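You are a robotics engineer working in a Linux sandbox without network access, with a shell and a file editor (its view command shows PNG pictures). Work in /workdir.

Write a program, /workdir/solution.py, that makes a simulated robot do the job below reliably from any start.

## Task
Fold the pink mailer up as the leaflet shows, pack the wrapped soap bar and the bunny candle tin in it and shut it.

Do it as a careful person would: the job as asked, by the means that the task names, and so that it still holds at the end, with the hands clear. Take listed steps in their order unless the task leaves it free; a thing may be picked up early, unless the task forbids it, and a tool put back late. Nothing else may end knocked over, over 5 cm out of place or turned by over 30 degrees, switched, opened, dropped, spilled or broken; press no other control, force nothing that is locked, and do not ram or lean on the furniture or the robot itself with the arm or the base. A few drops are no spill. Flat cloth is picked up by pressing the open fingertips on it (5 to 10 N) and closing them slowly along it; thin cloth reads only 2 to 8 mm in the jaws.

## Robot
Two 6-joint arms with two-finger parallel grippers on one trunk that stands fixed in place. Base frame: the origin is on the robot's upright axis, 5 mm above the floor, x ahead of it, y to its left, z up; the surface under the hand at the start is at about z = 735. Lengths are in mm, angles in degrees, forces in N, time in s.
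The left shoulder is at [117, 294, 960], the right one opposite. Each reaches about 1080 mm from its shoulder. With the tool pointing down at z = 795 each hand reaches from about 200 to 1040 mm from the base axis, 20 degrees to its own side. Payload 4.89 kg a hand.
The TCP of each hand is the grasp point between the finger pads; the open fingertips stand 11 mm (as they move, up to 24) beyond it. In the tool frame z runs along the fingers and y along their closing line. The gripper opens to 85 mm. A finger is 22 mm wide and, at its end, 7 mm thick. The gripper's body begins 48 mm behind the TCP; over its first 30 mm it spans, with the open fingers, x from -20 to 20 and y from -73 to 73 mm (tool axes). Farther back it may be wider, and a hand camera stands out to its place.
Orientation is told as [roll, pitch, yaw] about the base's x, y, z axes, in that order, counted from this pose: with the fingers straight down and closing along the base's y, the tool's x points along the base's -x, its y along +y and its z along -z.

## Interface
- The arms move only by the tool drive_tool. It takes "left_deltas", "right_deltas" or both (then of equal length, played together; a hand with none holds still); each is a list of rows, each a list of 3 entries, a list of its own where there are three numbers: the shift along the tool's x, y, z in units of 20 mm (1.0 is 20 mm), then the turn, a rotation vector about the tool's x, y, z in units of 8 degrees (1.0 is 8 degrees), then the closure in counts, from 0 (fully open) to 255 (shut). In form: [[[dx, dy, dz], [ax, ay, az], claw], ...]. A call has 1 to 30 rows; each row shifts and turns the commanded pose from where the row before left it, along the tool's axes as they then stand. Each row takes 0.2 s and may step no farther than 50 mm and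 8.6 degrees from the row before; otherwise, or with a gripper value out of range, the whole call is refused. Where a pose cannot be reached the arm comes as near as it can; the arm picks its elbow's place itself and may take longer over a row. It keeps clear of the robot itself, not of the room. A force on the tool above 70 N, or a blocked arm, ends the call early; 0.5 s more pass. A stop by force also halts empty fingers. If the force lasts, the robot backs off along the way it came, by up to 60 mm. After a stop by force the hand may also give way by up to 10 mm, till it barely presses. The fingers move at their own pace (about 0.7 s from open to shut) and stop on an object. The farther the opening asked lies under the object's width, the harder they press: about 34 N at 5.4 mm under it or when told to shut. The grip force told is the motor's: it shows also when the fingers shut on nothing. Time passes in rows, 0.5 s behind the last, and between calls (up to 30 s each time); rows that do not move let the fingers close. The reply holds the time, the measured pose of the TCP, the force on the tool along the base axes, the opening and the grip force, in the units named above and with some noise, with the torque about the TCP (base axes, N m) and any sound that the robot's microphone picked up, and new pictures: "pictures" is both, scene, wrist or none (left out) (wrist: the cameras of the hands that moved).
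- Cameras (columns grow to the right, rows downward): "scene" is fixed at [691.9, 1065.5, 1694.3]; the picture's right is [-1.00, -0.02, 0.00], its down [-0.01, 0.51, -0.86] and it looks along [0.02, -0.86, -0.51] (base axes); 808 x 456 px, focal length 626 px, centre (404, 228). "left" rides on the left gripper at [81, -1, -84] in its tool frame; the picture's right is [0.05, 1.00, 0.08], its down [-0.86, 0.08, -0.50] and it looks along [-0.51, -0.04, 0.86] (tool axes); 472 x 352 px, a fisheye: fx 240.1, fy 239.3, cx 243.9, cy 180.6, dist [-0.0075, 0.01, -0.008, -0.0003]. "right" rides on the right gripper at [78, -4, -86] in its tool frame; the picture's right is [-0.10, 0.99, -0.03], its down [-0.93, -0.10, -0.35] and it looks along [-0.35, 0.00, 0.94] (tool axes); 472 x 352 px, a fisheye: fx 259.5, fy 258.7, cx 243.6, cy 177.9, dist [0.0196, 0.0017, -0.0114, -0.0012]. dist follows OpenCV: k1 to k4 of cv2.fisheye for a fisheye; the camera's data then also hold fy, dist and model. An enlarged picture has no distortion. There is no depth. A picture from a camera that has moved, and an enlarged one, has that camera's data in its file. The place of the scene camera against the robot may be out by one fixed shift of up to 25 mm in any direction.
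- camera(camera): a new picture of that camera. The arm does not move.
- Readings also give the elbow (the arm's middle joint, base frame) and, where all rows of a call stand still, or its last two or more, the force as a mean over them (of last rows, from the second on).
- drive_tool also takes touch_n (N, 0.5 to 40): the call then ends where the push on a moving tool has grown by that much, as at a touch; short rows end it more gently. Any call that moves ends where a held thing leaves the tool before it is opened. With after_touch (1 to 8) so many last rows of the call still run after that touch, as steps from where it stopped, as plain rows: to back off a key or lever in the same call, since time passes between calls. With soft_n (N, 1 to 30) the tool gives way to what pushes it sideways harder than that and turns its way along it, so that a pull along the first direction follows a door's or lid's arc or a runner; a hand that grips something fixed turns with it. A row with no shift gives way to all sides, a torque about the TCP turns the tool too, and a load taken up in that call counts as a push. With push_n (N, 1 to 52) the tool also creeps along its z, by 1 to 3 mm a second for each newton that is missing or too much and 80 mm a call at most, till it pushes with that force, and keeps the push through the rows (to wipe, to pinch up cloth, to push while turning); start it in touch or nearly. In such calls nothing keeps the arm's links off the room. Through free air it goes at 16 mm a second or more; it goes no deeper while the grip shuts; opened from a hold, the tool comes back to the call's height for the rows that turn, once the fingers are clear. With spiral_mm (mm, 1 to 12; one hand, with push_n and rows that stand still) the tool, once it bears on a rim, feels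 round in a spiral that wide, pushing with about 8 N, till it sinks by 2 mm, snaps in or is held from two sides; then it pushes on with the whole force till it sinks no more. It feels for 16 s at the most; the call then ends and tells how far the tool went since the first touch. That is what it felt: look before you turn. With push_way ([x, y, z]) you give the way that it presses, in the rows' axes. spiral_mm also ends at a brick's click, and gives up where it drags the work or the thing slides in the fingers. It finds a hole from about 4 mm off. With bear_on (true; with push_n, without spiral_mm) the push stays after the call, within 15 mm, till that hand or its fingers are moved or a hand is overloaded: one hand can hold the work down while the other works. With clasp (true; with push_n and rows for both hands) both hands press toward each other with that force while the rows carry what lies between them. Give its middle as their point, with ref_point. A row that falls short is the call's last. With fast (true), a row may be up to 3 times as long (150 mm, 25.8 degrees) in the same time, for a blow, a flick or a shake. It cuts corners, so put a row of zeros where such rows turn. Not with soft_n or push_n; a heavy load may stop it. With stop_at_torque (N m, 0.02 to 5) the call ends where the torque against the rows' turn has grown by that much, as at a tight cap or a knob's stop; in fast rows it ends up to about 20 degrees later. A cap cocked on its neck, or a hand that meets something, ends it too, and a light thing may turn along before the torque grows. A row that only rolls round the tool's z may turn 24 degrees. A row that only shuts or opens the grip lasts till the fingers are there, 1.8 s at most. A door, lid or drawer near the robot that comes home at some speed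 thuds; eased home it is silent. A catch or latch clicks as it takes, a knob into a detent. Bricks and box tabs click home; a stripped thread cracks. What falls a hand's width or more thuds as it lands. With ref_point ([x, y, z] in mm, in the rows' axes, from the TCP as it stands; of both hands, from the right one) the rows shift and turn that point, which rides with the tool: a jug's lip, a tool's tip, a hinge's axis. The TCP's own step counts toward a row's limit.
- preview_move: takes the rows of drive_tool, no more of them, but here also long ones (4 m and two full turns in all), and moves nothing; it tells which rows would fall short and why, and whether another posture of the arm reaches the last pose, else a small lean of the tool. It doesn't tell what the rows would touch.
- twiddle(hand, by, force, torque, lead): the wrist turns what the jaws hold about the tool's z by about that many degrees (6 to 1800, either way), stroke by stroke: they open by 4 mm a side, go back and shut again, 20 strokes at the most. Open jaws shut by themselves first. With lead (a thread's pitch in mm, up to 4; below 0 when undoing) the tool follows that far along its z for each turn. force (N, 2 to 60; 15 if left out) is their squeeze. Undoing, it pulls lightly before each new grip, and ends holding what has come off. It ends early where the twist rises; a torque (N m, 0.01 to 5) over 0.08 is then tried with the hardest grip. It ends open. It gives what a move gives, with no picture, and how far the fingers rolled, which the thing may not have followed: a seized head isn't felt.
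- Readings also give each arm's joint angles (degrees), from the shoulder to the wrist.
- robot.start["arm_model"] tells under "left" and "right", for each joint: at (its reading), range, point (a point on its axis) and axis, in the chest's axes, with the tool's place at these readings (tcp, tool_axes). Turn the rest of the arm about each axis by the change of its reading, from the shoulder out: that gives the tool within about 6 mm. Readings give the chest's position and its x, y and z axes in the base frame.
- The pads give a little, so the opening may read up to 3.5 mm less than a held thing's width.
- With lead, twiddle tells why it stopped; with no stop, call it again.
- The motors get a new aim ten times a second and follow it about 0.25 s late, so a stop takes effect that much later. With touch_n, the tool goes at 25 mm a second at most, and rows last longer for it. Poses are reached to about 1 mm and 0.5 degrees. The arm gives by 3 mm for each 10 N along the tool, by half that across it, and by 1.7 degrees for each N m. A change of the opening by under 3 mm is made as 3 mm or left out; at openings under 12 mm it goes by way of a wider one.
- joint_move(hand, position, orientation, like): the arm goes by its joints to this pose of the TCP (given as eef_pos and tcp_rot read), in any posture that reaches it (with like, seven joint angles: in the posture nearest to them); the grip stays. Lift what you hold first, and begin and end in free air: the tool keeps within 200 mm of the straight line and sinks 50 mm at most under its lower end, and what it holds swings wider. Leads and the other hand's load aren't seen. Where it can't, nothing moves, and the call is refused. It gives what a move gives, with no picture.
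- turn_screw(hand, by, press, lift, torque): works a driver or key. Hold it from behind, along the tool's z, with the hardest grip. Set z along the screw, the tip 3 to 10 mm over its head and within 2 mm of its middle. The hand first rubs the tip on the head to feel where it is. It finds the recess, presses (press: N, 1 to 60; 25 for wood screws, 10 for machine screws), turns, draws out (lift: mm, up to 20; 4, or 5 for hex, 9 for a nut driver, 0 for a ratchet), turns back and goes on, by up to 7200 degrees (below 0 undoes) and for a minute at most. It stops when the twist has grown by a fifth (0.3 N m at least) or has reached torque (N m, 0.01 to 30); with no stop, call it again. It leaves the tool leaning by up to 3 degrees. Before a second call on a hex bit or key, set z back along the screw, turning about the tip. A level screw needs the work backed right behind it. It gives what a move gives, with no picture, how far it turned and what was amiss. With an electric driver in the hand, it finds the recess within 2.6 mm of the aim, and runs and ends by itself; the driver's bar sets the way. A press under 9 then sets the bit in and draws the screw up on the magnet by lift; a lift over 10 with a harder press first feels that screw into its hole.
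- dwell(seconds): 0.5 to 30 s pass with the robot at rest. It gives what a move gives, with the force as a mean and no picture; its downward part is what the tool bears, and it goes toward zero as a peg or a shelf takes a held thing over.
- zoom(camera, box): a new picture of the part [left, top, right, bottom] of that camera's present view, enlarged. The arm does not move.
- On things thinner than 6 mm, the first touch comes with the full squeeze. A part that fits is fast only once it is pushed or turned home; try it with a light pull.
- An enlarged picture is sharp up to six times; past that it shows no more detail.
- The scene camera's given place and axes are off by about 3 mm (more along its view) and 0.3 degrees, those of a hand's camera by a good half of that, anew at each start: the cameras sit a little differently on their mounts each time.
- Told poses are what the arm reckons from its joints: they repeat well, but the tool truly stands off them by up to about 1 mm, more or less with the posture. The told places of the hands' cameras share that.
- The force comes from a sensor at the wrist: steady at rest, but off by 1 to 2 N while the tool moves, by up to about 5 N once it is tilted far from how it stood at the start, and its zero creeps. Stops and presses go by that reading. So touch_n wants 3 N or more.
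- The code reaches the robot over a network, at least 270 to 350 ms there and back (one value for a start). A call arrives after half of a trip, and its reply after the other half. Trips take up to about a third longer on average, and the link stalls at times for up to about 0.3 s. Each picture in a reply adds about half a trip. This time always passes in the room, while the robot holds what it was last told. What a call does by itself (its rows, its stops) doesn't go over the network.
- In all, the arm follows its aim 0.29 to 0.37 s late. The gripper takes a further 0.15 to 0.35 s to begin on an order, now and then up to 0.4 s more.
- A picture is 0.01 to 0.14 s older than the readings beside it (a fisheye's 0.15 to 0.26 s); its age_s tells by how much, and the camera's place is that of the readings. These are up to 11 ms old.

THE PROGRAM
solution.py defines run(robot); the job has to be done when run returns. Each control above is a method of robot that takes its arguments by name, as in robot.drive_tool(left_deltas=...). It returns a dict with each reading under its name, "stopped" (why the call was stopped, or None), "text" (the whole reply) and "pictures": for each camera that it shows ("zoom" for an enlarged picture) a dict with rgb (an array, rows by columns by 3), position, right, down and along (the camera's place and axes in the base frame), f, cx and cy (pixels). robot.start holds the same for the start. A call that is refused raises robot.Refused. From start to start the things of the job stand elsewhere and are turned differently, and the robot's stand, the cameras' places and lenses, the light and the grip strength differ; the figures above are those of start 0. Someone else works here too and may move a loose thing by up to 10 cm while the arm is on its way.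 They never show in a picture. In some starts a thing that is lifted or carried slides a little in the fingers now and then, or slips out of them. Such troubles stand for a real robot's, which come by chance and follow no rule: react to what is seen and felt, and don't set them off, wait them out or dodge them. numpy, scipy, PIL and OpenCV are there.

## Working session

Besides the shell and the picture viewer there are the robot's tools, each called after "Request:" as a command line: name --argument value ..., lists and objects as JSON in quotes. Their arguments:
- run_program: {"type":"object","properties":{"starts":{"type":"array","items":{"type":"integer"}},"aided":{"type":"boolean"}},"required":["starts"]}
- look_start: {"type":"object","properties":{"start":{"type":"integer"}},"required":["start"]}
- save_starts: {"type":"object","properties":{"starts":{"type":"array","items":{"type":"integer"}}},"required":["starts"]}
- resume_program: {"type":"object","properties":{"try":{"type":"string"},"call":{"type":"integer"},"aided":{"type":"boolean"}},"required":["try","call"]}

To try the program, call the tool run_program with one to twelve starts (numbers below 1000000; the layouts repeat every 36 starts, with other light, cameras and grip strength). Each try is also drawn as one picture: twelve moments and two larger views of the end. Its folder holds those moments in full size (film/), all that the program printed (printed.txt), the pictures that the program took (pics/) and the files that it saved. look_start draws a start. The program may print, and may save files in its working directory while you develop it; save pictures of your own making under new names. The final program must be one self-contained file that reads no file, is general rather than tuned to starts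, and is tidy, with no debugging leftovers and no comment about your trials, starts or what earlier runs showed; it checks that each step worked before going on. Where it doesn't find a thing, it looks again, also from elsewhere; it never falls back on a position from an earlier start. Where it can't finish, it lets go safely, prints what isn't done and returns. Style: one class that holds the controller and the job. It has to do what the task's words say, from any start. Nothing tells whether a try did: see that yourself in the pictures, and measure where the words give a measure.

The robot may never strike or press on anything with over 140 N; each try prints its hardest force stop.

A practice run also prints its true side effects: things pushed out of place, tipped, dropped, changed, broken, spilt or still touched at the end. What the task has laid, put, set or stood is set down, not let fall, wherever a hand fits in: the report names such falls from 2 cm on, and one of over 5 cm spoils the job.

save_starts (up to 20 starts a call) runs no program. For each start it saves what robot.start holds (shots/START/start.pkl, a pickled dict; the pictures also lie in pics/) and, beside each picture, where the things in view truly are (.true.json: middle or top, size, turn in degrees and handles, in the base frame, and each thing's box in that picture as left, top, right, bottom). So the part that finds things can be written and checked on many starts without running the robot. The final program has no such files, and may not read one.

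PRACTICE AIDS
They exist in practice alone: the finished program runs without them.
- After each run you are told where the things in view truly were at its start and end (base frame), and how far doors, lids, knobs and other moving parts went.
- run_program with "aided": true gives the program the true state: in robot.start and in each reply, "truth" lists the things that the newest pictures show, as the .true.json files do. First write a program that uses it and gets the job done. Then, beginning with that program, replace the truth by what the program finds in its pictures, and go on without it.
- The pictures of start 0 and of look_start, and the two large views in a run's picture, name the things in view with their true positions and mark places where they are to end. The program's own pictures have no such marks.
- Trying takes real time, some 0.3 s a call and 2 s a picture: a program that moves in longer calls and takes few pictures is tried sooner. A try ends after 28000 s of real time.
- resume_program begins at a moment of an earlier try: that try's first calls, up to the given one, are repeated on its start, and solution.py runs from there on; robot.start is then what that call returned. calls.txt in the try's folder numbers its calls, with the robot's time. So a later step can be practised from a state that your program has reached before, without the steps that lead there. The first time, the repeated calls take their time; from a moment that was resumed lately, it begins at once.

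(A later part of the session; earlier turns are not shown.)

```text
truly, at the start (base frame, mm): pink mailer middle [769.0, -299.0, 738.0], turned 108.0 degrees; wrapped soap bar middle [731.0, -16.0, 747.0], turned 140.0 degrees; pink mailer inside top [765.0, -300.0, 739.0], turned 108.0 degrees; bunny candle tin middle [698.0, -532.0, 745.0], turned -82.0 degrees; pink mailer right inner wall middle [708.0, -115.0, 738.0], turned to -0.0 degrees (shut 90.0, open 0.0); pink mailer right wall top middle [718.0, -147.0, 738.0], turned to -0.0 degrees (shut 90.0, open 0.0); pink mailer tuck flap middle [539.0, -375.0, 738.0], turned to -0.0 degrees (shut 90.0, open 0.0); pink mailer left lid wing middle [646.0, -450.0, 738.0], turned to 0.0 degrees (shut 90.0, open 0.0); pink mailer lid middle [613.0, -351.0, 738.0], turned to -0.0 degrees (shut 90.0, open 0.0); pink mailer right outer wall middle [729.0, -180.0, 738.0], turned to -0.0 degrees (shut 90.0, open 0.0); striped carousel roof middle [727.0, 290.0, 760.0], turned -43.0 degrees; pink mailer right back ear middle [656.0, -218.0, 738.0], turned to 0.0 degrees (shut 90.0, open 0.0); pink mailer right front ear middle [811.0, -166.0, 738.0], turned to -0.0 degrees (shut 90.0, open 0.0); pink mailer left back ear middle [727.0, -431.0, 738.0], turned to 0.0 degrees (shut 90.0, open 0.0); pink mailer back wall middle [690.0, -325.0, 738.0], turned to -0.0 degrees (shut 90.0, open 0.0); pink mailer right lid wing middle [580.0, -251.0, 738.0], turned to 0.0 degrees (shut 90.0, open 0.0)
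truly, at the end (base frame, mm): pink mailer right wall top middle [477.0, -231.0, 800.0], turned to 93.1 degrees (shut 90.0, open 0.0); pink mailer left wall top middle [508.0, -53.0, 800.0], turned to 93.4 degrees (shut 90.0, open 0.0); pink mailer right lid wing middle [480.0, -223.0, 775.0], turned to 91.3 degrees (shut 90.0, open 0.0); pink mailer left lid wing middle [508.0, -62.0, 775.0], turned to 91.6 degrees (shut 90.0, open 0.0); pink mailer left outer wall middle [509.0, -50.0, 769.0], turned to 89.6 degrees (shut 90.0, open 0.0); pink mailer right outer wall middle [476.0, -234.0, 769.0], turned to 89.6 degrees (shut 90.0, open 0.0); pink mailer right inner wall middle [478.0, -227.0, 770.0], turned to 86.2 degrees (shut 90.0, open 0.0); pink mailer left inner wall middle [508.0, -57.0, 770.0], turned to 86.0 degrees (shut 90.0, open 0.0); pink mailer lid middle [493.0, -142.0, 798.0], turned to 91.4 degrees (shut 90.0, open 0.0); pink mailer front wall middle [442.0, -133.0, 769.0], turned to 89.2 degrees (shut 90.0, open 0.0); pink mailer tuck flap middle [445.0, -134.0, 768.0], turned to 88.1 degrees (shut 90.0, open 0.0); pink mailer back wall middle [543.0, -151.0, 769.0], turned to 91.2 degrees (shut 90.0, open 0.0)
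truly, parts that move: pink mailer right inner wall turns from 90 (shut) to 0 (open) degrees: -0 at the start, -0 to 130.4 on the way, 86.2 at the end; pink mailer right wall top turns from 90 (shut) to 0 (open) degrees: -0 at the start, -0.8 to 94.6 on the way, 93.1 at the end; pink mailer tuck flap turns from 90 (shut) to 0 (open) degrees: -0 at the start, -0 to 114.1 on the way, 88.1 at the end; pink mailer left lid wing turns from 90 (shut) to 0 (open) degrees: 0 at the start, 0 to 161.1 on the way, 91.6 at the end; pink mailer lid turns from 90 (shut) to 0 (open) degrees: -0 at the start, -2.4 to 91.5 on the way, 91.4 at the end; pink mailer right outer wall turns from 90 (shut) to 0 (open) degrees: -0 at the start, -0 to 90.5 on the way, 89.6 at the end; pink mailer right back ear turns from 90 (shut) to 0 (open) degrees: 0 at the start, -37.5 to 156.1 on the way, 89.5 at the end; pink mailer right front ear turns from 90 (shut) to 0 (open) degrees: -0 at the start, -27.8 to 160.8 on the way, 89.4 at the end
The mailer is packed and shut.

start 1140: the program ran to its end; ended at 916 s after 335 calls; force stops 0; side effects: none; picture: runs/078_start1140/film.png
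truly, at the start (base frame, mm): pink mailer middle [767.0, -218.0, 750.0], turned 64.0 degrees; wrapped soap bar middle [892.0, 27.0, 759.0], turned 173.0 degrees; pink mailer inside top [763.0, -216.0, 752.0], turned 64.0 degrees; bunny candle tin middle [874.0, -504.0, 758.0], turned -32.0 degrees; pink mailer left inner wall middle [683.0, -393.0, 750.0], turned to -0.0 degrees (shut 90.0, open 0.0); pink mailer left wall top middle [697.0, -362.0, 750.0], turned to -0.0 degrees (shut 90.0, open 0.0); pink mailer left back ear middle [645.0, -284.0, 750.0], turned to 0.0 degrees (shut 90.0, open 0.0); pink mailer left outer wall middle [713.0, -331.0, 750.0], turned to -0.0 degrees (shut 90.0, open 0.0); pink mailer right lid wing middle [665.0, -52.0, 750.0], turned to 0.0 degrees (shut 90.0, open 0.0); pink mailer tuck flap middle [549.0, -113.0, 750.0], turned to -0.0 degrees (shut 90.0, open 0.0); pink mailer left lid wing middle [573.0, -241.0, 750.0], turned to 0.0 degrees (shut 90.0, open 0.0); pink mailer lid middle [619.0, -147.0, 750.0], turned to -0.0 degrees (shut 90.0, open 0.0); pink mailer left front ear middle [791.0, -355.0, 750.0], turned to -0.0 degrees (shut 90.0, open 0.0); pink mailer right back ear middle [742.0, -81.0, 750.0], turned to 0.0 degrees (shut 90.0, open 0.0); pink mailer back wall middle [692.0, -182.0, 750.0], turned to -0.0 degrees (shut 90.0, open 0.0)
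truly, at the end (base frame, mm): pink mailer right wall top middle [557.0, -203.0, 813.0], turned to 93.0 degrees (shut 90.0, open 0.0); pink mailer left wall top middle [575.0, -24.0, 813.0], turned to 94.2 degrees (shut 90.0, open 0.0); pink mailer right lid wing middle [560.0, -194.0, 788.0], turned to 92.5 degrees (shut 90.0, open 0.0); pink mailer left lid wing middle [575.0, -32.0, 788.0], turned to 90.7 degrees (shut 90.0, open 0.0); pink mailer right outer wall middle [557.0, -207.0, 782.0], turned to 89.6 degrees (shut 90.0, open 0.0); pink mailer left outer wall middle [575.0, -20.0, 782.0], turned to 89.6 degrees (shut 90.0, open 0.0); pink mailer right inner wall middle [558.0, -200.0, 782.0], turned to 86.3 degrees (shut 90.0, open 0.0); pink mailer left inner wall middle [574.0, -28.0, 782.0], turned to 85.2 degrees (shut 90.0, open 0.0); pink mailer lid middle [566.0, -114.0, 811.0], turned to 91.4 degrees (shut 90.0, open 0.0); pink mailer front wall middle [514.0, -109.0, 782.0], turned to 89.2 degrees (shut 90.0, open 0.0); pink mailer back wall middle [617.0, -118.0, 782.0], turned to 91.2 degrees (shut 90.0, open 0.0)
truly, parts that move: pink mailer left inner wall turns from 90 (shut) to 0 (open) degrees: -0 at the start, -0 to 109.4 on the way, 85.2 at the end; pink mailer left wall top turns from 90 (shut) to 0 (open) degrees: -0 at the start, -0.7 to 97.9 on the way, 94.2 at the end; pink mailer left back ear turns from 90 (shut) to 0 (open) degrees: 0 at the start, -29.2 to 154.5 on the way, 89.5 at the end; pink mailer left outer wall turns from 90 (shut) to 0 (open) degrees: -0 at the start, -0 to 90.4 on the way, 89.6 at the end; pink mailer right lid wing turns from 90 (shut) to 0 (open) degrees: 0 at the start, -0.3 to 162.8 on the way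, 92.5 at the end; pink mailer tuck flap turns from 90 (shut) to 0 (open) degrees: -0 at the start, -0 to 116.9 on the way, 88.2 at the end; pink mailer left lid wing turns from 90 (shut) to 0 (open) degrees: 0 at the start, 0 to 159.7 on the way, 90.7 at the end; pink mailer lid turns from 90 (shut) to 0 (open) degrees: -0 at the start, -2.9 to 91.5 on the way, 91.4 at the end
Could not pack the soap: the soap is not in the jaws.
The mailer is packed and shut.

start 1141: the program ran to its end; ended at 915 s after 337 calls; force stops 0; side effects: none; picture: runs/078_start1141/film.png
truly, at the start (base frame, mm): pink mailer middle [727.0, 15.0, 746.0], turned -88.0 degrees; wrapped soap bar middle [894.0, -317.0, 754.0], turned 80.0 degrees; pink mailer inside top [731.0, 15.0, 747.0], turned -88.0 degrees; bunny candle tin middle [934.0, 290.0, 754.0], turned -136.0 degrees; flowered carousel column middle [604.0, 628.0, 797.0], turned -51.0 degrees; pink mailer right front ear middle [649.0, -100.0, 746.0], turned to -0.0 degrees (shut 90.0, open 0.0); pink mailer right inner wall middle [733.0, -178.0, 746.0], turned to -0.0 degrees (shut 90.0, open 0.0); pink mailer right wall top middle [732.0, -145.0, 746.0], turned to -0.0 degrees (shut 90.0, open 0.0); pink mailer right outer wall middle [731.0, -110.0, 746.0], turned to -0.0 degrees (shut 90.0, open 0.0); striped carousel roof middle [694.0, 520.0, 767.0], turned -116.0 degrees; pink mailer front wall middle [645.0, 13.0, 746.0], turned to 0.0 degrees (shut 90.0, open 0.0); pink mailer right back ear middle [812.0, -95.0, 746.0], turned to 0.0 degrees (shut 90.0, open 0.0); round carousel base middle [724.0, 791.0, 842.0], turned -118.0 degrees; brown carousel bunny middle [635.0, 922.0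, 768.0], turned -89.0 degrees
truly, at the end (base frame, mm): pink mailer right wall top middle [586.0, 13.0, 809.0], turned to 91.2 degrees (shut 90.0, open 0.0); pink mailer left wall top middle [577.0, 193.0, 809.0], turned to 93.6 degrees (shut 90.0, open 0.0); pink mailer right lid wing middle [587.0, 23.0, 783.0], turned to 94.0 degrees (shut 90.0, open 0.0); pink mailer left lid wing middle [579.0, 185.0, 783.0], turned to 91.8 degrees (shut 90.0, open 0.0); pink mailer right outer wall middle [586.0, 10.0, 778.0], turned to 89.6 degrees (shut 90.0, open 0.0); pink mailer right inner wall middle [586.0, 17.0, 778.0], turned to 88.2 degrees (shut 90.0, open 0.0); pink mailer left outer wall middle [577.0, 197.0, 778.0], turned to 89.6 degrees (shut 90.0, open 0.0); pink mailer left inner wall middle [578.0, 190.0, 778.0], turned to 85.8 degrees (shut 90.0, open 0.0); pink mailer lid middle [582.0, 103.0, 806.0], turned to 91.4 degrees (shut 90.0, open 0.0); pink mailer front wall middle [530.0, 101.0, 777.0], turned to 89.2 degrees (shut 90.0, open 0.0); pink mailer back wall middle [632.0, 106.0, 777.0], turned to 91.2 degrees (shut 90.0, open 0.0); striped carousel roof middle [694.0, 520.0, 767.0], turned -116.0 degrees
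truly, parts that move: pink mailer right front ear turns from 90 (shut) to 0 (open) degrees: -0 at the start, -25.7 to 160.3 on the way, 89.4 at the end; pink mailer right inner wall turns from 90 (shut) to 0 (open) degrees: -0 at the start, -0 to 129.3 on the way, 88.2 at the end; pink mailer right wall top turns from 90 (shut) to 0 (open) degrees: -0 at the start, -0.8 to 94.9 on the way, 91.2 at the end; pink mailer right outer wall turns from 90 (shut) to 0 (open) degrees: -0 at the start, -0 to 90.4 on the way, 89.6 at the end; pink mailer front wall turns from 90 (shut) to 0 (open) degrees: 0 at the start, 0 to 148.5 on the way, 89.2 at the end; pink mailer right back ear turns from 90 (shut) to 0 (open) degrees: 0 at the start, -22.3 to 156.4 on the way, 89.5 at the end; pink mailer back wall turns from 90 (shut) to 0 (open) degrees: -0 at the start, -0 to 147 on the way, 91.2 at the end; pink mailer left front ear turns from 90 (shut) to 0 (open) degrees: -0 at the start, -25.7 to 158.5 on the way, 89.4 at the end
Could not pack the soap: the load has slipped out of the jaws.
Could not pack the tin: the tin is not in the jaws.
The mailer is packed and shut.

start 1142: the program ran to its end; ended at 844 s after 315 calls; force stops 0; side effects: none; picture: runs/078_start1142/film.png
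truly, at the start (base frame, mm): pink mailer middle [681.0, -260.0, 751.0], turned 52.0 degrees; wrapped soap bar middle [807.0, -452.0, 759.0], turned -44.0 degrees; pink mailer inside top [678.0, -257.0, 752.0], turned 52.0 degrees; bunny candle tin middle [665.0, 42.0, 758.0], turned -8.0 degrees; pink mailer right lid wing middle [615.0, -76.0, 751.0], turned to 0.0 degrees (shut 90.0, open 0.0); pink mailer tuck flap middle [489.0, -112.0, 751.0], turned to -0.0 degrees (shut 90.0, open 0.0); pink mailer left inner wall middle [563.0, -414.0, 751.0], turned to -0.0 degrees (shut 90.0, open 0.0); pink mailer left back ear middle [548.0, -299.0, 751.0], turned to 0.0 degrees (shut 90.0, open 0.0); pink mailer left wall top middle [584.0, -387.0, 751.0], turned to -0.0 degrees (shut 90.0, open 0.0); pink mailer lid middle [551.0, -160.0, 751.0], turned to -0.0 degrees (shut 90.0, open 0.0); pink mailer left outer wall middle [605.0, -359.0, 751.0], turned to -0.0 degrees (shut 90.0, open 0.0); pink mailer left lid wing middle [487.0, -243.0, 751.0], turned to 0.0 degrees (shut 90.0, open 0.0); pink mailer right back ear middle [685.0, -121.0, 751.0], turned to 0.0 degrees (shut 90.0, open 0.0); pink mailer back wall middle [615.0, -209.0, 751.0], turned to -0.0 degrees (shut 90.0, open 0.0); pink mailer left front ear middle [677.0, -399.0, 751.0], turned to -0.0 degrees (shut 90.0, open 0.0); pink mailer right outer wall middle [757.0, -161.0, 751.0], turned to -0.0 degrees (shut 90.0, open 0.0)
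truly, at the end (base frame, mm): pink mailer left wall top middle [561.0, 70.0, 814.0], turned to 93.3 degrees (shut 90.0, open 0.0); pink mailer right wall top middle [552.0, -110.0, 814.0], turned to 90.5 degrees (shut 90.0, open 0.0); pink mailer left lid wing middle [562.0, 61.0, 789.0], turned to 92.0 degrees (shut 90.0, open 0.0); pink mailer right lid wing middle [554.0, -102.0, 789.0], turned to 91.2 degrees (shut 90.0, open 0.0); pink mailer left outer wall middle [561.0, 73.0, 783.0], turned to 89.6 degrees (shut 90.0, open 0.0); pink mailer right outer wall middle [552.0, -114.0, 783.0], turned to 89.6 degrees (shut 90.0, open 0.0); pink mailer left inner wall middle [560.0, 66.0, 783.0], turned to 86.0 degrees (shut 90.0, open 0.0); pink mailer right inner wall middle [552.0, -106.0, 783.0], turned to 88.8 degrees (shut 90.0, open 0.0); pink mailer lid middle [557.0, -20.0, 812.0], turned to 91.4 degrees (shut 90.0, open 0.0); pink mailer front wall middle [504.0, -18.0, 782.0], turned to 89.3 degrees (shut 90.0, open 0.0); pink mailer back wall middle [607.0, -23.0, 783.0], turned to 91.1 degrees (shut 90.0, open 0.0); striped carousel roof middle [767.0, 367.0, 775.0], turned -96.0 degrees; flowered carousel column middle [696.0, 459.0, 802.0], turned -114.0 degrees
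truly, parts that move: pink mailer right lid wing turns from 90 (shut) to 0 (open) degrees: 0 at the start, -0.4 to 160.6 on the way, 91.2 at the end; pink mailer tuck flap turns from 90 (shut) to 0 (open) degrees: -0 at the start, -0 to 115.1 on the way, 88.2 at the end; pink mailer left inner wall turns from 90 (shut) to 0 (open) degrees: -0 at the start, -0 to 131.9 on the way, 86 at the end; pink mailer left back ear turns from 90 (shut) to 0 (open) degrees: 0 at the start, -18.2 to 156.5 on the way, 89.5 at the end; pink mailer left wall top turns from 90 (shut) to 0 (open) degrees: -0 at the start, -0.8 to 94.7 on the way, 93.3 at the end; pink mailer lid turns from 90 (shut) to 0 (open) degrees: -0 at the start, -2.4 to 91.5 on the way, 91.4 at the end; pink mailer left outer wall turns from 90 (shut) to 0 (open) degrees: -0 at the start, -0.1 to 90.5 on the way, 89.6 at the end; pink mailer left lid wing turns from 90 (shut) to 0 (open) degrees: 0 at the start, 0 to 162.1 on the way, 92 at the end
The mailer is packed and shut.

start 1143: the program ran to its end; ended at 800 s after 301 calls; force stops 0; side effects: none; picture: runs/078_start1143/film.png
truly, at the start (base frame, mm): pink mailer middle [702.0, -160.0, 739.0], turned -44.0 degrees; wrapped soap bar middle [824.0, -506.0, 747.0], turned -52.0 degrees; pink mailer inside top [705.0, -157.0, 740.0], turned -44.0 degrees; bunny candle tin middle [757.0, 185.0, 747.0], turned -170.0 degrees; pink mailer left inner wall middle [562.0, -26.0, 739.0], turned to -0.0 degrees (shut 90.0, open 0.0); pink mailer front wall middle [645.0, -220.0, 739.0], turned to 0.0 degrees (shut 90.0, open 0.0); pink mailer right front ear middle [727.0, -297.0, 739.0], turned to -0.0 degrees (shut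 90.0, open 0.0); pink mailer left wall top middle [587.0, -49.0, 739.0], turned to -0.0 degrees (shut 90.0, open 0.0); pink mailer left back ear middle [677.0, -23.0, 739.0], turned to 0.0 degrees (shut 90.0, open 0.0); pink mailer left outer wall middle [612.0, -73.0, 739.0], turned to -0.0 degrees (shut 90.0, open 0.0); pink mailer left lid wing middle [740.0, 31.0, 739.0], turned to 0.0 degrees (shut 90.0, open 0.0); pink mailer left front ear middle [564.0, -141.0, 739.0], turned to -0.0 degrees (shut 90.0, open 0.0); pink mailer right outer wall middle [792.0, -246.0, 739.0], turned to -0.0 degrees (shut 90.0, open 0.0); pink mailer right wall top middle [817.0, -271.0, 739.0], turned to -0.0 degrees (shut 90.0, open 0.0); striped carousel roof middle [811.0, 316.0, 760.0], turned -102.0 degrees; pink mailer back wall middle [760.0, -100.0, 739.0], turned to -0.0 degrees (shut 90.0, open 0.0)
truly, at the end (base frame, mm): pink mailer left wall top middle [562.0, 30.0, 802.0], turned to 92.9 degrees (shut 90.0, open 0.0); pink mailer right wall top middle [557.0, -150.0, 802.0], turned to 92.5 degrees (shut 90.0, open 0.0); pink mailer left lid wing middle [563.0, 21.0, 777.0], turned to 92.8 degrees (shut 90.0, open 0.0); pink mailer right lid wing middle [559.0, -141.0, 776.0], turned to 90.9 degrees (shut 90.0, open 0.0); pink mailer left outer wall middle [562.0, 34.0, 771.0], turned to 89.6 degrees (shut 90.0, open 0.0); pink mailer right outer wall middle [557.0, -153.0, 771.0], turned to 89.6 degrees (shut 90.0, open 0.0); pink mailer left inner wall middle [562.0, 27.0, 771.0], turned to 86.4 degrees (shut 90.0, open 0.0); pink mailer right inner wall middle [557.0, -146.0, 771.0], turned to 86.8 degrees (shut 90.0, open 0.0); pink mailer lid middle [560.0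, -60.0, 800.0], turned to 91.4 degrees (shut 90.0, open 0.0); pink mailer front wall middle [508.0, -58.0, 770.0], turned to 89.2 degrees (shut 90.0, open 0.0); pink mailer back wall middle [610.0, -61.0, 770.0], turned to 91.2 degrees (shut 90.0, open 0.0); striped carousel roof middle [811.0, 316.0, 760.0], turned -102.0 degrees
truly, parts that move: pink mailer left inner wall turns from 90 (shut) to 0 (open) degrees: -0 at the start, -0 to 131.2 on the way, 86.4 at the end; pink mailer front wall turns from 90 (shut) to 0 (open) degrees: 0 at the start, 0 to 152.3 on the way, 89.2 at the end; pink mailer right front ear turns from 90 (shut) to 0 (open) degrees: -0 at the start, -43.2 to 161 on the way, 89.4 at the end; pink mailer left wall top turns from 90 (shut) to 0 (open) degrees: -0 at the start, -0.7 to 94.1 on the way, 92.9 at the end; pink mailer left back ear turns from 90 (shut) to 0 (open) degrees: 0 at the start, -43.9 to 156.9 on the way, 89.5 at the end; pink mailer left outer wall turns from 90 (shut) to 0 (open) degrees: -0 at the start, -0.1 to 90.5 on the way, 89.6 at the end; pink mailer left lid wing turns from 90 (shut) to 0 (open) degrees: 0 at the start, 0 to 161.4 on the way, 92.8 at the end; pink mailer left front ear turns from 90 (shut) to 0 (open) degrees: -0 at the start, -43.2 to 158.8 on the way, 89.4 at the end
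The mailer is packed and shut.

start 1144: the program ran to its end; ended at 905 s after 340 calls; force stops 0; side effects: none; picture: runs/078_start1144/film.png
truly, at the start (base frame, mm): pink mailer middle [571.0, -227.0, 747.0], turned -137.0 degrees; wrapped soap bar middle [788.0, 13.0, 757.0], turned -87.0 degrees; pink mailer inside top [573.0, -230.0, 749.0], turned -137.0 degrees; bunny candle tin middle [508.0, -506.0, 755.0], turned -41.0 degrees; pink mailer right lid wing middle [606.0, -419.0, 747.0], turned to 0.0 degrees (shut 90.0, open 0.0); pink mailer right back ear middle [544.0, -363.0, 747.0], turned to 0.0 degrees (shut 90.0, open 0.0); pink mailer left front ear middle [597.0, -90.0, 747.0], turned to -0.0 degrees (shut 90.0, open 0.0); pink mailer lid middle [683.0, -347.0, 747.0], turned to -0.0 degrees (shut 90.0, open 0.0); pink mailer tuck flap middle [736.0, -404.0, 747.0], turned to -0.0 degrees (shut 90.0, open 0.0); pink mailer right wall top middle [454.0, -336.0, 747.0], turned to -0.0 degrees (shut 90.0, open 0.0); pink mailer right inner wall middle [429.0, -359.0, 747.0], turned to -0.0 degrees (shut 90.0, open 0.0); pink mailer right outer wall middle [479.0, -312.0, 747.0], turned to -0.0 degrees (shut 90.0, open 0.0); pink mailer back wall middle [627.0, -288.0, 747.0], turned to -0.0 degrees (shut 90.0, open 0.0); pink mailer front wall middle [514.0, -166.0, 747.0], turned to 0.0 degrees (shut 90.0, open 0.0); pink mailer left wall top middle [687.0, -118.0, 747.0], turned to -0.0 degrees (shut 90.0, open 0.0); pink mailer left outer wall middle [662.0, -141.0, 747.0], turned to -0.0 degrees (shut 90.0, open 0.0)
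truly, at the end (base frame, mm): pink mailer left wall top middle [590.0, -72.0, 810.0], turned to 94.5 degrees (shut 90.0, open 0.0); pink mailer right wall top middle [546.0, -247.0, 810.0], turned to 92.9 degrees (shut 90.0, open 0.0); pink mailer left lid wing middle [589.0, -82.0, 785.0], turned to 92.9 degrees (shut 90.0, open 0.0); pink mailer right lid wing middle [550.0, -239.0, 785.0], turned to 91.6 degrees (shut 90.0, open 0.0); pink mailer left outer wall middle [591.0, -69.0, 779.0], turned to 89.6 degrees (shut 90.0, open 0.0); pink mailer right outer wall middle [545.0, -251.0, 779.0], turned to 89.6 degrees (shut 90.0, open 0.0); pink mailer left inner wall middle [589.0, -76.0, 779.0], turned to 84.8 degrees (shut 90.0, open 0.0); pink mailer right inner wall middle [547.0, -244.0, 779.0], turned to 86.5 degrees (shut 90.0, open 0.0); pink mailer lid middle [568.0, -160.0, 808.0], turned to 91.4 degrees (shut 90.0, open 0.0); pink mailer front wall middle [518.0, -147.0, 779.0], turned to 89.2 degrees (shut 90.0, open 0.0); pink mailer back wall middle [617.0, -172.0, 779.0], turned to 91.2 degrees (shut 90.0, open 0.0); striped carousel roof middle [645.0, 251.0, 769.0], turned -56.0 degrees
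truly, parts that move: pink mailer right lid wing turns from 90 (shut) to 0 (open) degrees: 0 at the start, 0 to 159.5 on the way, 91.6 at the end; pink mailer right back ear turns from 90 (shut) to 0 (open) degrees: 0 at the start, -33.4 to 155.7 on the way, 89.4 at the end; pink mailer left front ear turns from 90 (shut) to 0 (open) degrees: -0 at the start, -43.1 to 158.3 on the way, 89.4 at the end; pink mailer lid turns from 90 (shut) to 0 (open) degrees: -0 at the start, -2.9 to 91.5 on the way, 91.4 at the end; pink mailer tuck flap turns from 90 (shut) to 0 (open) degrees: -0 at the start, -0 to 117.7 on the way, 88.2 at the end; pink mailer right wall top turns from 90 (shut) to 0 (open) degrees: -0 at the start, -0.8 to 98 on the way, 92.9 at the end; pink mailer right inner wall turns from 90 (shut) to 0 (open) degrees: -0 at the start, -0 to 109 on the way, 86.5 at the end; pink mailer right outer wall turns from 90 (shut) to 0 (open) degrees: -0 at the start, -0 to 90.4 on the way, 89.6 at the end
Could not pack the soap: the soap is not in the jaws.
Could not pack the soap: the load has slipped out of the jaws.
The mailer is packed and shut.

start 1145: the program ran to its end; ended at 1092 s after 388 calls; force stops 0; side effects: cr roof was pushed out of place; picture: runs/078_start1145/film.png
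truly, at the start (base frame, mm): pink mailer middle [504.0, -307.0, 747.0], turned -158.0 degrees; wrapped soap bar middle [804.0, -122.0, 757.0], turned 91.0 degrees; pink mailer inside top [506.0, -311.0, 749.0], turned -158.0 degrees; bunny candle tin middle [394.0, -602.0, 755.0], turned 154.0 degrees; striped carousel roof middle [646.0, 106.0, 772.0], turned -83.0 degrees; pink mailer left front ear middle [577.0, -189.0, 747.0], turned to -0.0 degrees (shut 90.0, open 0.0); pink mailer front wall middle [473.0, -230.0, 747.0], turned to 0.0 degrees (shut 90.0, open 0.0); pink mailer left wall top middle [652.0, -246.0, 747.0], turned to -0.0 degrees (shut 90.0, open 0.0); pink mailer left inner wall middle [683.0, -234.0, 747.0], turned to -0.0 degrees (shut 90.0, open 0.0); pink mailer left outer wall middle [620.0, -260.0, 747.0], turned to -0.0 degrees (shut 90.0, open 0.0); flowered carousel column middle [568.0, 278.0, 805.0], turned -102.0 degrees; pink mailer right front ear middle [369.0, -274.0, 747.0], turned to -0.0 degrees (shut 90.0, open 0.0); pink mailer left back ear middle [639.0, -340.0, 747.0], turned to 0.0 degrees (shut 90.0, open 0.0); pink mailer back wall middle [535.0, -384.0, 747.0], turned to -0.0 degrees (shut 90.0, open 0.0); pink mailer right outer wall middle [388.0, -354.0, 747.0], turned to -0.0 degrees (shut 90.0, open 0.0)
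truly, at the end (base frame, mm): pink mailer right wall top middle [504.0, -244.0, 810.0], turned to 93.1 degrees (shut 90.0, open 0.0); pink mailer left wall top middle [484.0, -65.0, 810.0], turned to 92.5 degrees (shut 90.0, open 0.0); pink mailer right lid wing middle [504.0, -234.0, 785.0], turned to 94.6 degrees (shut 90.0, open 0.0); pink mailer left lid wing middle [487.0, -77.0, 785.0], turned to 99.9 degrees (shut 90.0, open 0.0); pink mailer right outer wall middle [504.0, -248.0, 779.0], turned to 89.6 degrees (shut 90.0, open 0.0); pink mailer right inner wall middle [503.0, -240.0, 779.0], turned to 86.2 degrees (shut 90.0, open 0.0); pink mailer left outer wall middle [484.0, -62.0, 779.0], turned to 89.6 degrees (shut 90.0, open 0.0); pink mailer left inner wall middle [484.0, -69.0, 779.0], turned to 86.9 degrees (shut 90.0, open 0.0); pink mailer lid middle [494.0, -155.0, 808.0], turned to 91.4 degrees (shut 90.0, open 0.0); pink mailer front wall middle [442.0, -160.0, 779.0], turned to 89.2 degrees (shut 90.0, open 0.0); pink mailer tuck flap middle [445.0, -160.0, 778.0], turned to 88.2 degrees (shut 90.0, open 0.0); pink mailer back wall middle [544.0, -149.0, 779.0], turned to 91.2 degrees (shut 90.0, open 0.0); striped carousel roof middle [554.0, 113.0, 772.0], turned -73.0 degrees; flowered carousel column middle [568.0, 278.0, 805.0], turned -102.0 degrees; mailer leaflet middle [870.0, -459.0, 879.0], turned -112.0 degrees
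truly, parts that move: pink mailer left front ear turns from 90 (shut) to 0 (open) degrees: -0 at the start, -42.6 to 159.7 on the way, 89.4 at the end; pink mailer front wall turns from 90 (shut) to 0 (open) degrees: 0 at the start, 0 to 152.2 on the way, 89.2 at the end; pink mailer left wall top turns from 90 (shut) to 0 (open) degrees: -0 at the start, -0.8 to 93.7 on the way, 92.5 at the end; pink mailer left inner wall turns from 90 (shut) to 0 (open) degrees: -0 at the start, -0 to 131.8 on the way, 86.9 at the end; pink mailer left outer wall turns from 90 (shut) to 0 (open) degrees: -0 at the start, -0 to 90.6 on the way, 89.6 at the end; pink mailer right front ear turns from 90 (shut) to 0 (open) degrees: -0 at the start, -42.6 to 160.3 on the way, 89.4 at the end; pink mailer left back ear turns from 90 (shut) to 0 (open) degrees: 0 at the start, -44.9 to 172 on the way, 89.7 at the end; pink mailer back wall turns from 90 (shut) to 0 (open) degrees: -0 at the start, -0 to 152.6 on the way, 91.2 at the end
Could not fold the left ears in: the fold ('front ear', -1) stands at -24 degrees.
Could not roll the right side wall in: the side wall's tab did not click home.
The mailer is packed and shut.

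start 1146: the program ran to its end; ended at 843 s after 312 calls; force stops 0; side effects: none; picture: runs/078_start1146/film.png
truly, at the start (base frame, mm): pink mailer middle [688.0, -288.0, 739.0], turned 128.0 degrees; wrapped soap bar middle [738.0, -579.0, 748.0], turned -118.0 degrees; pink mailer inside top [685.0, -291.0, 741.0], turned 128.0 degrees; bunny candle tin middle [682.0, 16.0, 747.0], turned 39.0 degrees; pink mailer right inner wall middle [570.0, -135.0, 739.0], turned to -0.0 degrees (shut 90.0, open 0.0); pink mailer right wall top middle [590.0, -161.0, 739.0], turned to -0.0 degrees (shut 90.0, open 0.0); pink mailer right front ear middle [684.0, -149.0, 739.0], turned to -0.0 degrees (shut 90.0, open 0.0); pink mailer left lid wing middle [622.0, -472.0, 739.0], turned to 0.0 degrees (shut 90.0, open 0.0); pink mailer right outer wall middle [612.0, -189.0, 739.0], turned to -0.0 degrees (shut 90.0, open 0.0); pink mailer left back ear middle [692.0, -427.0, 739.0], turned to 0.0 degrees (shut 90.0, open 0.0); pink mailer lid middle [558.0, -388.0, 739.0], turned to -0.0 degrees (shut 90.0, open 0.0); pink mailer tuck flap middle [496.0, -436.0, 739.0], turned to -0.0 degrees (shut 90.0, open 0.0); flowered carousel column middle [697.0, 308.0, 797.0], turned -88.0 degrees; pink mailer back wall middle [622.0, -339.0, 739.0], turned to -0.0 degrees (shut 90.0, open 0.0); pink mailer right back ear middle [555.0, -249.0, 739.0], turned to 0.0 degrees (shut 90.0, open 0.0); striped carousel roof middle [823.0, 200.0, 760.0], turned -97.0 degrees
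truly, at the end (base frame, mm): pink mailer right wall top middle [546.0, -320.0, 802.0], turned to 91.8 degrees (shut 90.0, open 0.0); pink mailer left wall top middle [560.0, -140.0, 802.0], turned to 92.8 degrees (shut 90.0, open 0.0); pink mailer right lid wing middle [548.0, -312.0, 777.0], turned to 91.4 degrees (shut 90.0, open 0.0); pink mailer left lid wing middle [560.0, -150.0, 777.0], turned to 92.7 degrees (shut 90.0, open 0.0); pink mailer right outer wall middle [546.0, -324.0, 771.0], turned to 89.6 degrees (shut 90.0, open 0.0); pink mailer left outer wall middle [560.0, -137.0, 771.0], turned to 89.6 degrees (shut 90.0, open 0.0); pink mailer right inner wall middle [547.0, -316.0, 771.0], turned to 87.6 degrees (shut 90.0, open 0.0); pink mailer left inner wall middle [559.0, -144.0, 771.0], turned to 86.5 degrees (shut 90.0, open 0.0); pink mailer lid middle [553.0, -230.0, 800.0], turned to 91.4 degrees (shut 90.0, open 0.0); pink mailer front wall middle [501.0, -226.0, 770.0], turned to 89.2 degrees (shut 90.0, open 0.0); pink mailer back wall middle [604.0, -234.0, 771.0], turned to 91.2 degrees (shut 90.0, open 0.0)
truly, parts that move: pink mailer right inner wall turns from 90 (shut) to 0 (open) degrees: -0 at the start, -0 to 135.1 on the way, 87.6 at the end; pink mailer right wall top turns from 90 (shut) to 0 (open) degrees: -0 at the start, -0.7 to 94.9 on the way, 91.8 at the end; pink mailer right front ear turns from 90 (shut) to 0 (open) degrees: -0 at the start, -51.5 to 164.7 on the way, 89.4 at the end; pink mailer left lid wing turns from 90 (shut) to 0 (open) degrees: 0 at the start, 0 to 161.1 on the way, 92.7 at the end; pink mailer right outer wall turns from 90 (shut) to 0 (open) degrees: -0 at the start, -0 to 90.5 on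 the way, 89.6 at the end; pink mailer left back ear turns from 90 (shut) to 0 (open) degrees: 0 at the start, -44.4 to 155.1 on the way, 89.5 at the end; pink mailer lid turns from 90 (shut) to 0 (open) degrees: -0 at the start, -9.2 to 91.5 on the way, 91.4 at the end; pink mailer tuck flap turns from 90 (shut) to 0 (open) degrees: -0 at the start, -0 to 115.1 on the way, 88.1 at the end
The mailer is packed and shut.

start 1147: the program ran to its end; ended at 863 s after 315 calls; force stops 0; side effects: none; picture: runs/078_start1147/film.png
truly, at the start (base frame, mm): pink mailer middle [825.0, -307.0, 749.0], turned 26.0 degrees; wrapped soap bar middle [754.0, 50.0, 758.0], turned -47.0 degrees; pink mailer inside top [823.0, -304.0, 751.0], turned 26.0 degrees; bunny candle tin middle [914.0, -518.0, 757.0], turned 69.0 degrees; pink mailer left inner wall middle [652.0, -394.0, 749.0], turned to -0.0 degrees (shut 90.0, open 0.0); pink mailer left wall top middle [682.0, -378.0, 749.0], turned to -0.0 degrees (shut 90.0, open 0.0); pink mailer tuck flap middle [717.0, -90.0, 749.0], turned to -0.0 degrees (shut 90.0, open 0.0); pink mailer left outer wall middle [713.0, -363.0, 749.0], turned to -0.0 degrees (shut 90.0, open 0.0); pink mailer left back ear middle [688.0, -284.0, 749.0], turned to 0.0 degrees (shut 90.0, open 0.0); pink mailer left lid wing middle [658.0, -207.0, 749.0], turned to 0.0 degrees (shut 90.0, open 0.0); pink mailer left front ear middle [761.0, -430.0, 749.0], turned to -0.0 degrees (shut 90.0, open 0.0); pink mailer lid middle [752.0, -160.0, 749.0], turned to -0.0 degrees (shut 90.0, open 0.0); striped carousel roof middle [806.0, 301.0, 770.0], turned -127.0 degrees
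truly, at the end (base frame, mm): pink mailer left wall top middle [588.0, -18.0, 812.0], turned to 92.8 degrees (shut 90.0, open 0.0); pink mailer right wall top middle [582.0, -199.0, 812.0], turned to 91.9 degrees (shut 90.0, open 0.0); pink mailer left lid wing middle [589.0, -27.0, 787.0], turned to 92.4 degrees (shut 90.0, open 0.0); pink mailer right lid wing middle [584.0, -189.0, 787.0], turned to 93.6 degrees (shut 90.0, open 0.0); pink mailer left outer wall middle [588.0, -15.0, 781.0], turned to 89.6 degrees (shut 90.0, open 0.0); pink mailer right outer wall middle [582.0, -202.0, 781.0], turned to 89.6 degrees (shut 90.0, open 0.0); pink mailer left inner wall middle [588.0, -22.0, 781.0], turned to 86.5 degrees (shut 90.0, open 0.0); pink mailer right inner wall middle [582.0, -195.0, 782.0], turned to 87.4 degrees (shut 90.0, open 0.0); pink mailer lid middle [586.0, -108.0, 810.0], turned to 91.4 degrees (shut 90.0, open 0.0); pink mailer front wall middle [533.0, -107.0, 781.0], turned to 89.2 degrees (shut 90.0, open 0.0); pink mailer tuck flap middle [536.0, -107.0, 780.0], turned to 88.2 degrees (shut 90.0, open 0.0); pink mailer back wall middle [636.0, -110.0, 781.0], turned to 91.2 degrees (shut 90.0, open 0.0); striped carousel roof middle [806.0, 301.0, 770.0], turned -127.0 degrees
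truly, parts that move: pink mailer left inner wall turns from 90 (shut) to 0 (open) degrees: -0 at the start, -0 to 140.2 on the way, 86.5 at the end; pink mailer left wall top turns from 90 (shut) to 0 (open) degrees: -0 at the start, -0.8 to 94 on the way, 92.8 at the end; pink mailer tuck flap turns from 90 (shut) to 0 (open) degrees: -0 at the start, -0 to 117.3 on the way, 88.2 at the end; pink mailer left outer wall turns from 90 (shut) to 0 (open) degrees: -0 at the start, -0.3 to 90.5 on the way, 89.6 at the end; pink mailer left back ear turns from 90 (shut) to 0 (open) degrees: 0 at the start, -27.4 to 156.3 on the way, 89.5 at the end; pink mailer left lid wing turns from 90 (shut) to 0 (open) degrees: 0 at the start, 0 to 162 on the way, 92.4 at the end; pink mailer left front ear turns from 90 (shut) to 0 (open) degrees: -0 at the start, -25.5 to 159.7 on the way, 89.4 at the end; pink mailer lid turns from 90 (shut) to 0 (open) degrees: -0 at the start, -2.9 to 91.5 on the way, 91.4 at the end
The mailer is packed and shut.
```

View /workdir/runs/078_start1145/film.png

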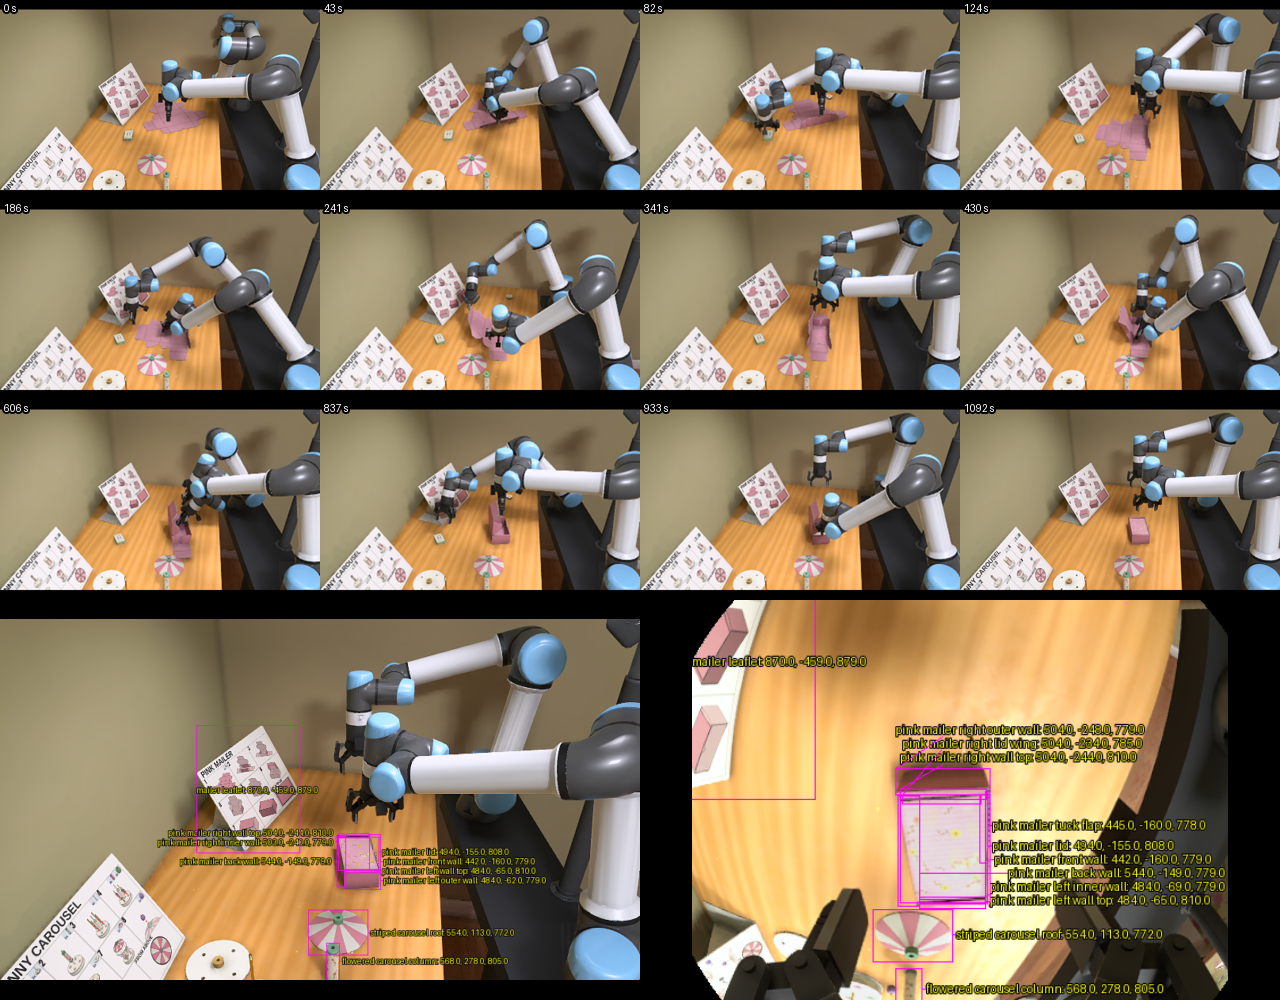

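```bash
cd /workdir && cat src/e_see.py; cat chk.py; ls runs/078_start1145/pics | head -40
```

```text
    # ------------------------------------------------------------ seeing

    def photo(self, g):
        picture = self.robot.camera(camera=NAME[g])["pictures"][NAME[g]]
        return make_view(picture, g, self.measured(g), posture(-g, *stacked([self.measured(-g)]))[2][0], self.table)

    def seen(self, view, layer, points):
        return sample(view[layer], project(view, points, self.mount[view["hand"]]))

    def mailer_mask(self, view, folds):
        return silhouette(self.frame, folds, lambda q: project(view, q, self.mount[view["hand"]]), view["pale"].shape)

    def without_mailer(self, view):
        blank = np.where(cv2.dilate(self.mailer_mask(view, self.folds), np.ones((9, 9))), np.float32("nan"), 0)
        return dict(view, pale=view["pale"] + blank, colour=view["colour"] + blank[..., None])

    def fit(self, views, reach=(12, 5, 2.5), level=False, calibrate=False):
        """Fits the mailer's frame and its springy folds to the outline in the views.

        With level the table's height is fitted too, with calibrate the cameras' mounts.
        Returns the share of the outline in sight that agrees with the model.
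        """
        free = list(self.springy)
        start = np.r_[self.frame, self.mount[1], self.mount[-1], [self.folds.get(name, 0) for name in free]]
        spread = np.r_[30, 30, 20 * level, 10, np.tile([2, 2, 2, 0.2, 0.2, 0.2], 2) * calibrate, [12] * len(free)]
        loose = spread > 0

        def adopt(x):
            state = start.copy()
            state[loose] += x[1:] * spread[loose]
            self.frame, self.mount = state[:4], {1: state[4:10], -1: state[10:16]}
            self.folds.update(zip(free, state[16:]))

        def misses(x):
            adopt(x)
            points = folded(self.frame, self.folds, EDGE_PANEL, EDGE_POINT)
            return np.concatenate([
                ((partners - project(view, points[index], self.mount[view["hand"]])) * normal).sum(1)
                - 0.5 * x[0] * norm(normal) for view, (index, partners, normal, _) in zip(views, matches)])

        def cost(x):
            miss = misses(x)
            return np.r_[0.8 * miss / np.sqrt(1 + np.abs(miss) * 4 / limit), x]

        best = np.zeros(1 + loose.sum())
        for limit in reach:
            matches = [match_edges(view, self.mount[view["hand"]], self.frame, self.folds, limit) for view in views]
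            best = least_squares(cost, best, max_nfev=10).x
            adopt(best)
        return (np.abs(misses(best)) < 0.8 * reach[-1]).sum() / max(40, sum(match[3] for match in matches))

    def search(self, views, layer, middle, half, yaws):
        """Sets the frame to where the mailer's shape covers this layer of the views best."""
        step = 5
        grid = plane_grid((*middle[:2], self.frame[2]), np.add(half, 320), step)
        card = mean_of_known([np.clip(self.seen(view, layer, grid), 0, 1) for view in views], 0.5) - 0.5
        eye = views[-1]["position"] - vec(*middle[:2], self.frame[2])

        def shadow(points):
            return (eye + (points - eye) * eye[2] / np.maximum(eye[2] - points[:, 2:], 30))[:, :2] / step + 64

        found = []
        for yaw in yaws:
            shape = silhouette(vec(0, 0, 0, yaw), self.folds, shadow, (129, 129))
            pattern = 2.0 * shape - cv2.dilate(shape, np.ones((13, 13)))
            _, score, _, at = cv2.minMaxLoc(cv2.matchTemplate(card, pattern.astype(np.float32), cv2.TM_CCORR))
            found.append((score, *grid[at[1] + 64, at[0] + 64], yaw))
        self.frame = vec(*max(found)[1:])

    def scan(self, views, name):
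        """Sets a fold to the angle that suits the views best: by the silhouette, and a flap's upper cut edge."""
        last = self.folds.get(name, 0)
        cards = [np.nan_to_num(np.clip(view["card"], 0, 1) - 0.5) for view in views]
        own = EDGE_PANEL == list(PANELS).index(name)
        flap = name[0] in ("front ear", "back ear", "wing")

        def agreement(angle):
            folds = {**self.folds, name: angle}
            score = sum((self.mailer_mask(view, folds) * card).sum() for view, card in zip(views, cards))
            if flap:
                edge = folded(self.frame, folds, EDGE_PANEL[own], EDGE_POINT[own] * (1, 1, 0.5))
                upper = edge[None, edge[:, 2] > edge[:, 2].mean()]
                score += 12 * sum(np.nansum(self.seen(view, "cut", upper)) for view in views)
            return score - abs(angle - last) / 4

        self.folds[name] = max([last, *range(-30 * flap, 135, 3)], key=agreement)

    def look(self, hands, *moved):
        return self.locate([self.photo(g) for g in hands], *moved)

    def inspect(self, *moved):
        """Looks at the mailer from both sides; on later attempts the cameras swing round toward its front."""
        p, R, opening = LOOKOUT
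        self.gather((p, R @ turn(z=30 * (self.attempt // 2)), opening))
        return self.look(HANDS, *moved)

    def overview(self):
        """Pictures of the table from four places, which differ from attempt to attempt."""
        views = []
        for x, lean in ((450, 14), (560, -16)):
            self.travel({g: (vec(x, -220 * g, 1170) + self.attempt * vec(20, 10 * g, -20), aim(180, lean), 85)
                         for g in HANDS})
            views += [self.photo(g) for g in HANDS]
        return views

    def refit(self, views, moved, reach):
        """Agreement, frame and folds that result from seeking the mailer up to reach mm from where it was."""
        before, folds = self.frame, dict(self.folds)
        if reach > 40:
            for half, swing in ((reach, 60), (40, 30)):
                self.search(views[-1:], "card", self.frame, half, self.frame[3] + np.arange(-swing, swing + 1, 5))
        self.fit(views, np.minimum((20, 8), reach))
        for name in dict.fromkeys([*self.springy - {"front"}, *moved]):
            self.scan(views, name)
        agreement = self.fit(views, np.minimum((12, 5, 2.5 if self.mount[1].any() else 5), reach))
        found = agreement, self.frame, self.folds
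        self.frame, self.folds = before, folds
        return found

    def locate(self, views, *moved):
        """Finds the mailer again and measures the folds named in moved; returns how far it has shifted."""
        before = self.frame
        for reaches in ((5, 20), (200,)):
            agreement, frame, folds = max((self.refit(views, moved, reach) for reach in reaches),
                                          key=lambda found: found[0])
            if agreement > 0.6:
                self.frame, self.folds = frame, folds
                return norm(frame[:2] - before[:2]) + 2 * abs(wrap(frame[3] - before[3]))
        raise RuntimeError("the mailer is not where it was")

    def find_table(self, views):
        """Finds the table's front right corner as a frame: x runs to the back and y to the left."""
        middle = self.blank_middle()
        grid = plane_grid(middle, 1100, 4)
        mix = np.float32([[0.33, 2, 0], [0.33, -2, 1.5], [0.33, 0, -1.5]])
        layers = [cv2.GaussianBlur(self.seen(view, "colour", grid) @ mix, (9, 9), 2) for view in views]
        slopes = [mean_of_known([np.gradient(layer, axis=axis) for layer in layers], 0) for axis in (1, 0)]

        def strongest_line(azimuth, distances, extent):
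            normal, along = vec(cos(azimuth), sin(azimuth)), vec(-sin(azimuth), cos(azimuth))
            cells = (1100 - distances[:, None, None] * normal + np.arange(*extent, 8)[:, None] * along) / 4
            across = sum(k * np.nan_to_num(sample(slope, cells)) for k, slope in zip(normal, slopes))
            strength = norm(np.median(across, 1))
            return strength.max(), distances[strength.argmax()] * normal

        corners = []
        for yaw in np.arange(-42, 42, 0.5):
            front = strongest_line(yaw, np.arange(80, 560, 2), (-300, 600))
            right = strongest_line(yaw + 90, np.arange(200, 800, 2), (-400, 150))
            corners.append((front[0] * right[0], *(middle[:2] - front[1] - right[1]), middle[2], yaw))
        self.table = vec(*max(corners)[1:])

    def find_items(self, names, views, middle, half=700, step=4, least=0.33):
        """Notes the places of the named items in this part of the table; tells whether it saw them all."""
        grid = plane_grid((*middle[:2], self.frame[2] + 19), half, step)
        colours = np.array([self.seen(self.without_mailer(view), "colour", grid) for view in views])
        fields = [edge_field(colour, step) for colour in colours]
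        overexposed = ndimage.binary_erosion(colours[..., 1:2] > np.log(250), np.ones((1, 5, 5, 1)))
        field = mean_of_known(np.where(overexposed, np.nan, fields), mean_of_known(fields, 0))
        field *= self.on_table(grid).min(-1, keepdims=True) > -15
        fits = {name: match_item(name, field, grid) for name in names}
        found = {name: vec(x, y, self.frame[2], yaw) for name, (fit, x, y, yaw) in fits.items() if fit > least}
        self.items.update(found)
        return len(found) == len(names)

    def contents(self, g):
        """Looks into the mailer from two places, against glare; returns X of each white square mm of its floor."""
        views = []
        for x in (40, -40):
            self.travel({g: placed(self.frame, shifted(OVERHEAD, x), g),
                         -g: placed(self.frame, shifted(HOME, z=110), -g)})
            views.append(self.photo(g))
        self.locate(views)
        grid = plane_grid((0, 0, 22), (76, 46), 1)
        white = np.all([sharp_steps(self.seen(view, "white", located(self.frame, grid))) > 0.21 for view in views], 0)
        white = ndimage.binary_fill_holes(ndimage.binary_closing(white, iterations=3))
        return grid[ndimage.binary_opening(white, np.ones((15, 15)))][:, 0]

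    def map_things(self, views):
        """Maps how high other things may stand: pale ones are carved, and the far table counts as cluttered."""
        views = [self.without_mailer(view) for view in views]
        grid = plane_grid((*MAP_MIDDLE, self.frame[2]), MAP_HALF, MAP_STEP)
        standing = (self.on_table(grid) > 70).all(-1)
        self.heights = 130.0 * standing * (norm(grid - self.blank_middle()) > 590)
        for place in self.items.values():
            standing &= norm(grid - place[:3]) > 60
        for height in range(0, 360, 15):
            pale = np.fmin.reduce([self.seen(view, "pale", grid + UP * height) for view in views]) > 0.5
            pale = ndimage.binary_fill_holes(ndimage.binary_closing(pale, iterations=2))
            standing &= ndimage.binary_opening(pale, np.ones((2, 2)))
            self.heights = np.maximum(self.heights, (height + 15) * standing)
        solid = np.arange(0, 700, MAP_STEP)[:, None, None] < self.heights
        solid[0, 0, 0] = True
        self.distances = (ndimage.distance_transform_edt(~solid) - 0.5) * MAP_STEP

    def on_table(self, points):
        """How far points are from the table's front edge and from its right edge."""
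        return (points[..., :2] - self.table[:2]) @ turn(z=self.table[3])[:2, :2]

    def blank_middle(self):
        return located(self.frame, BLANK_MIDDLE)

import sys,glob,cv2,numpy as np
ims=[]
for d in sorted(glob.glob(f'runs/{sys.argv[1]}_*')):
    P=sorted(glob.glob(d+'/pics/*.png'))
    a,b=cv2.imread(P[-3]),cv2.imread(P[-1])
    im=np.hstack([cv2.resize(x[90:300,150:340],(200,220)) for x in (a,b)])
    cv2.putText(im,d[-4:],(4,16),0,.55,(0,0,255),2); ims.append(im)
ims+=[ims[0]*0]*(-len(ims)%3)
cv2.imwrite('v/chk.png',np.vstack([np.hstack(ims[i:i+3]) for i in range(0,len(ims),3)]))
000_left.json
000_left.png
000_right.json
000_right.png
000_scene.json
000_scene.png
001_right.json
001_right.png
002_left.json
002_left.png
005_right.json
005_right.png
006_left.json
006_left.png
008_right.json
008_right.png
009_left.json
009_left.png
016_left.json
016_left.png
030_left.json
030_left.png
037_right.json
037_right.png
050_right.json
050_right.png
061_right.json
061_right.png
062_left.json
062_left.png
066_right.json
066_right.png
069_right.json
069_right.png
071_right.json
071_right.png
075_left.json
075_left.png
078_left.json
078_left.png
```

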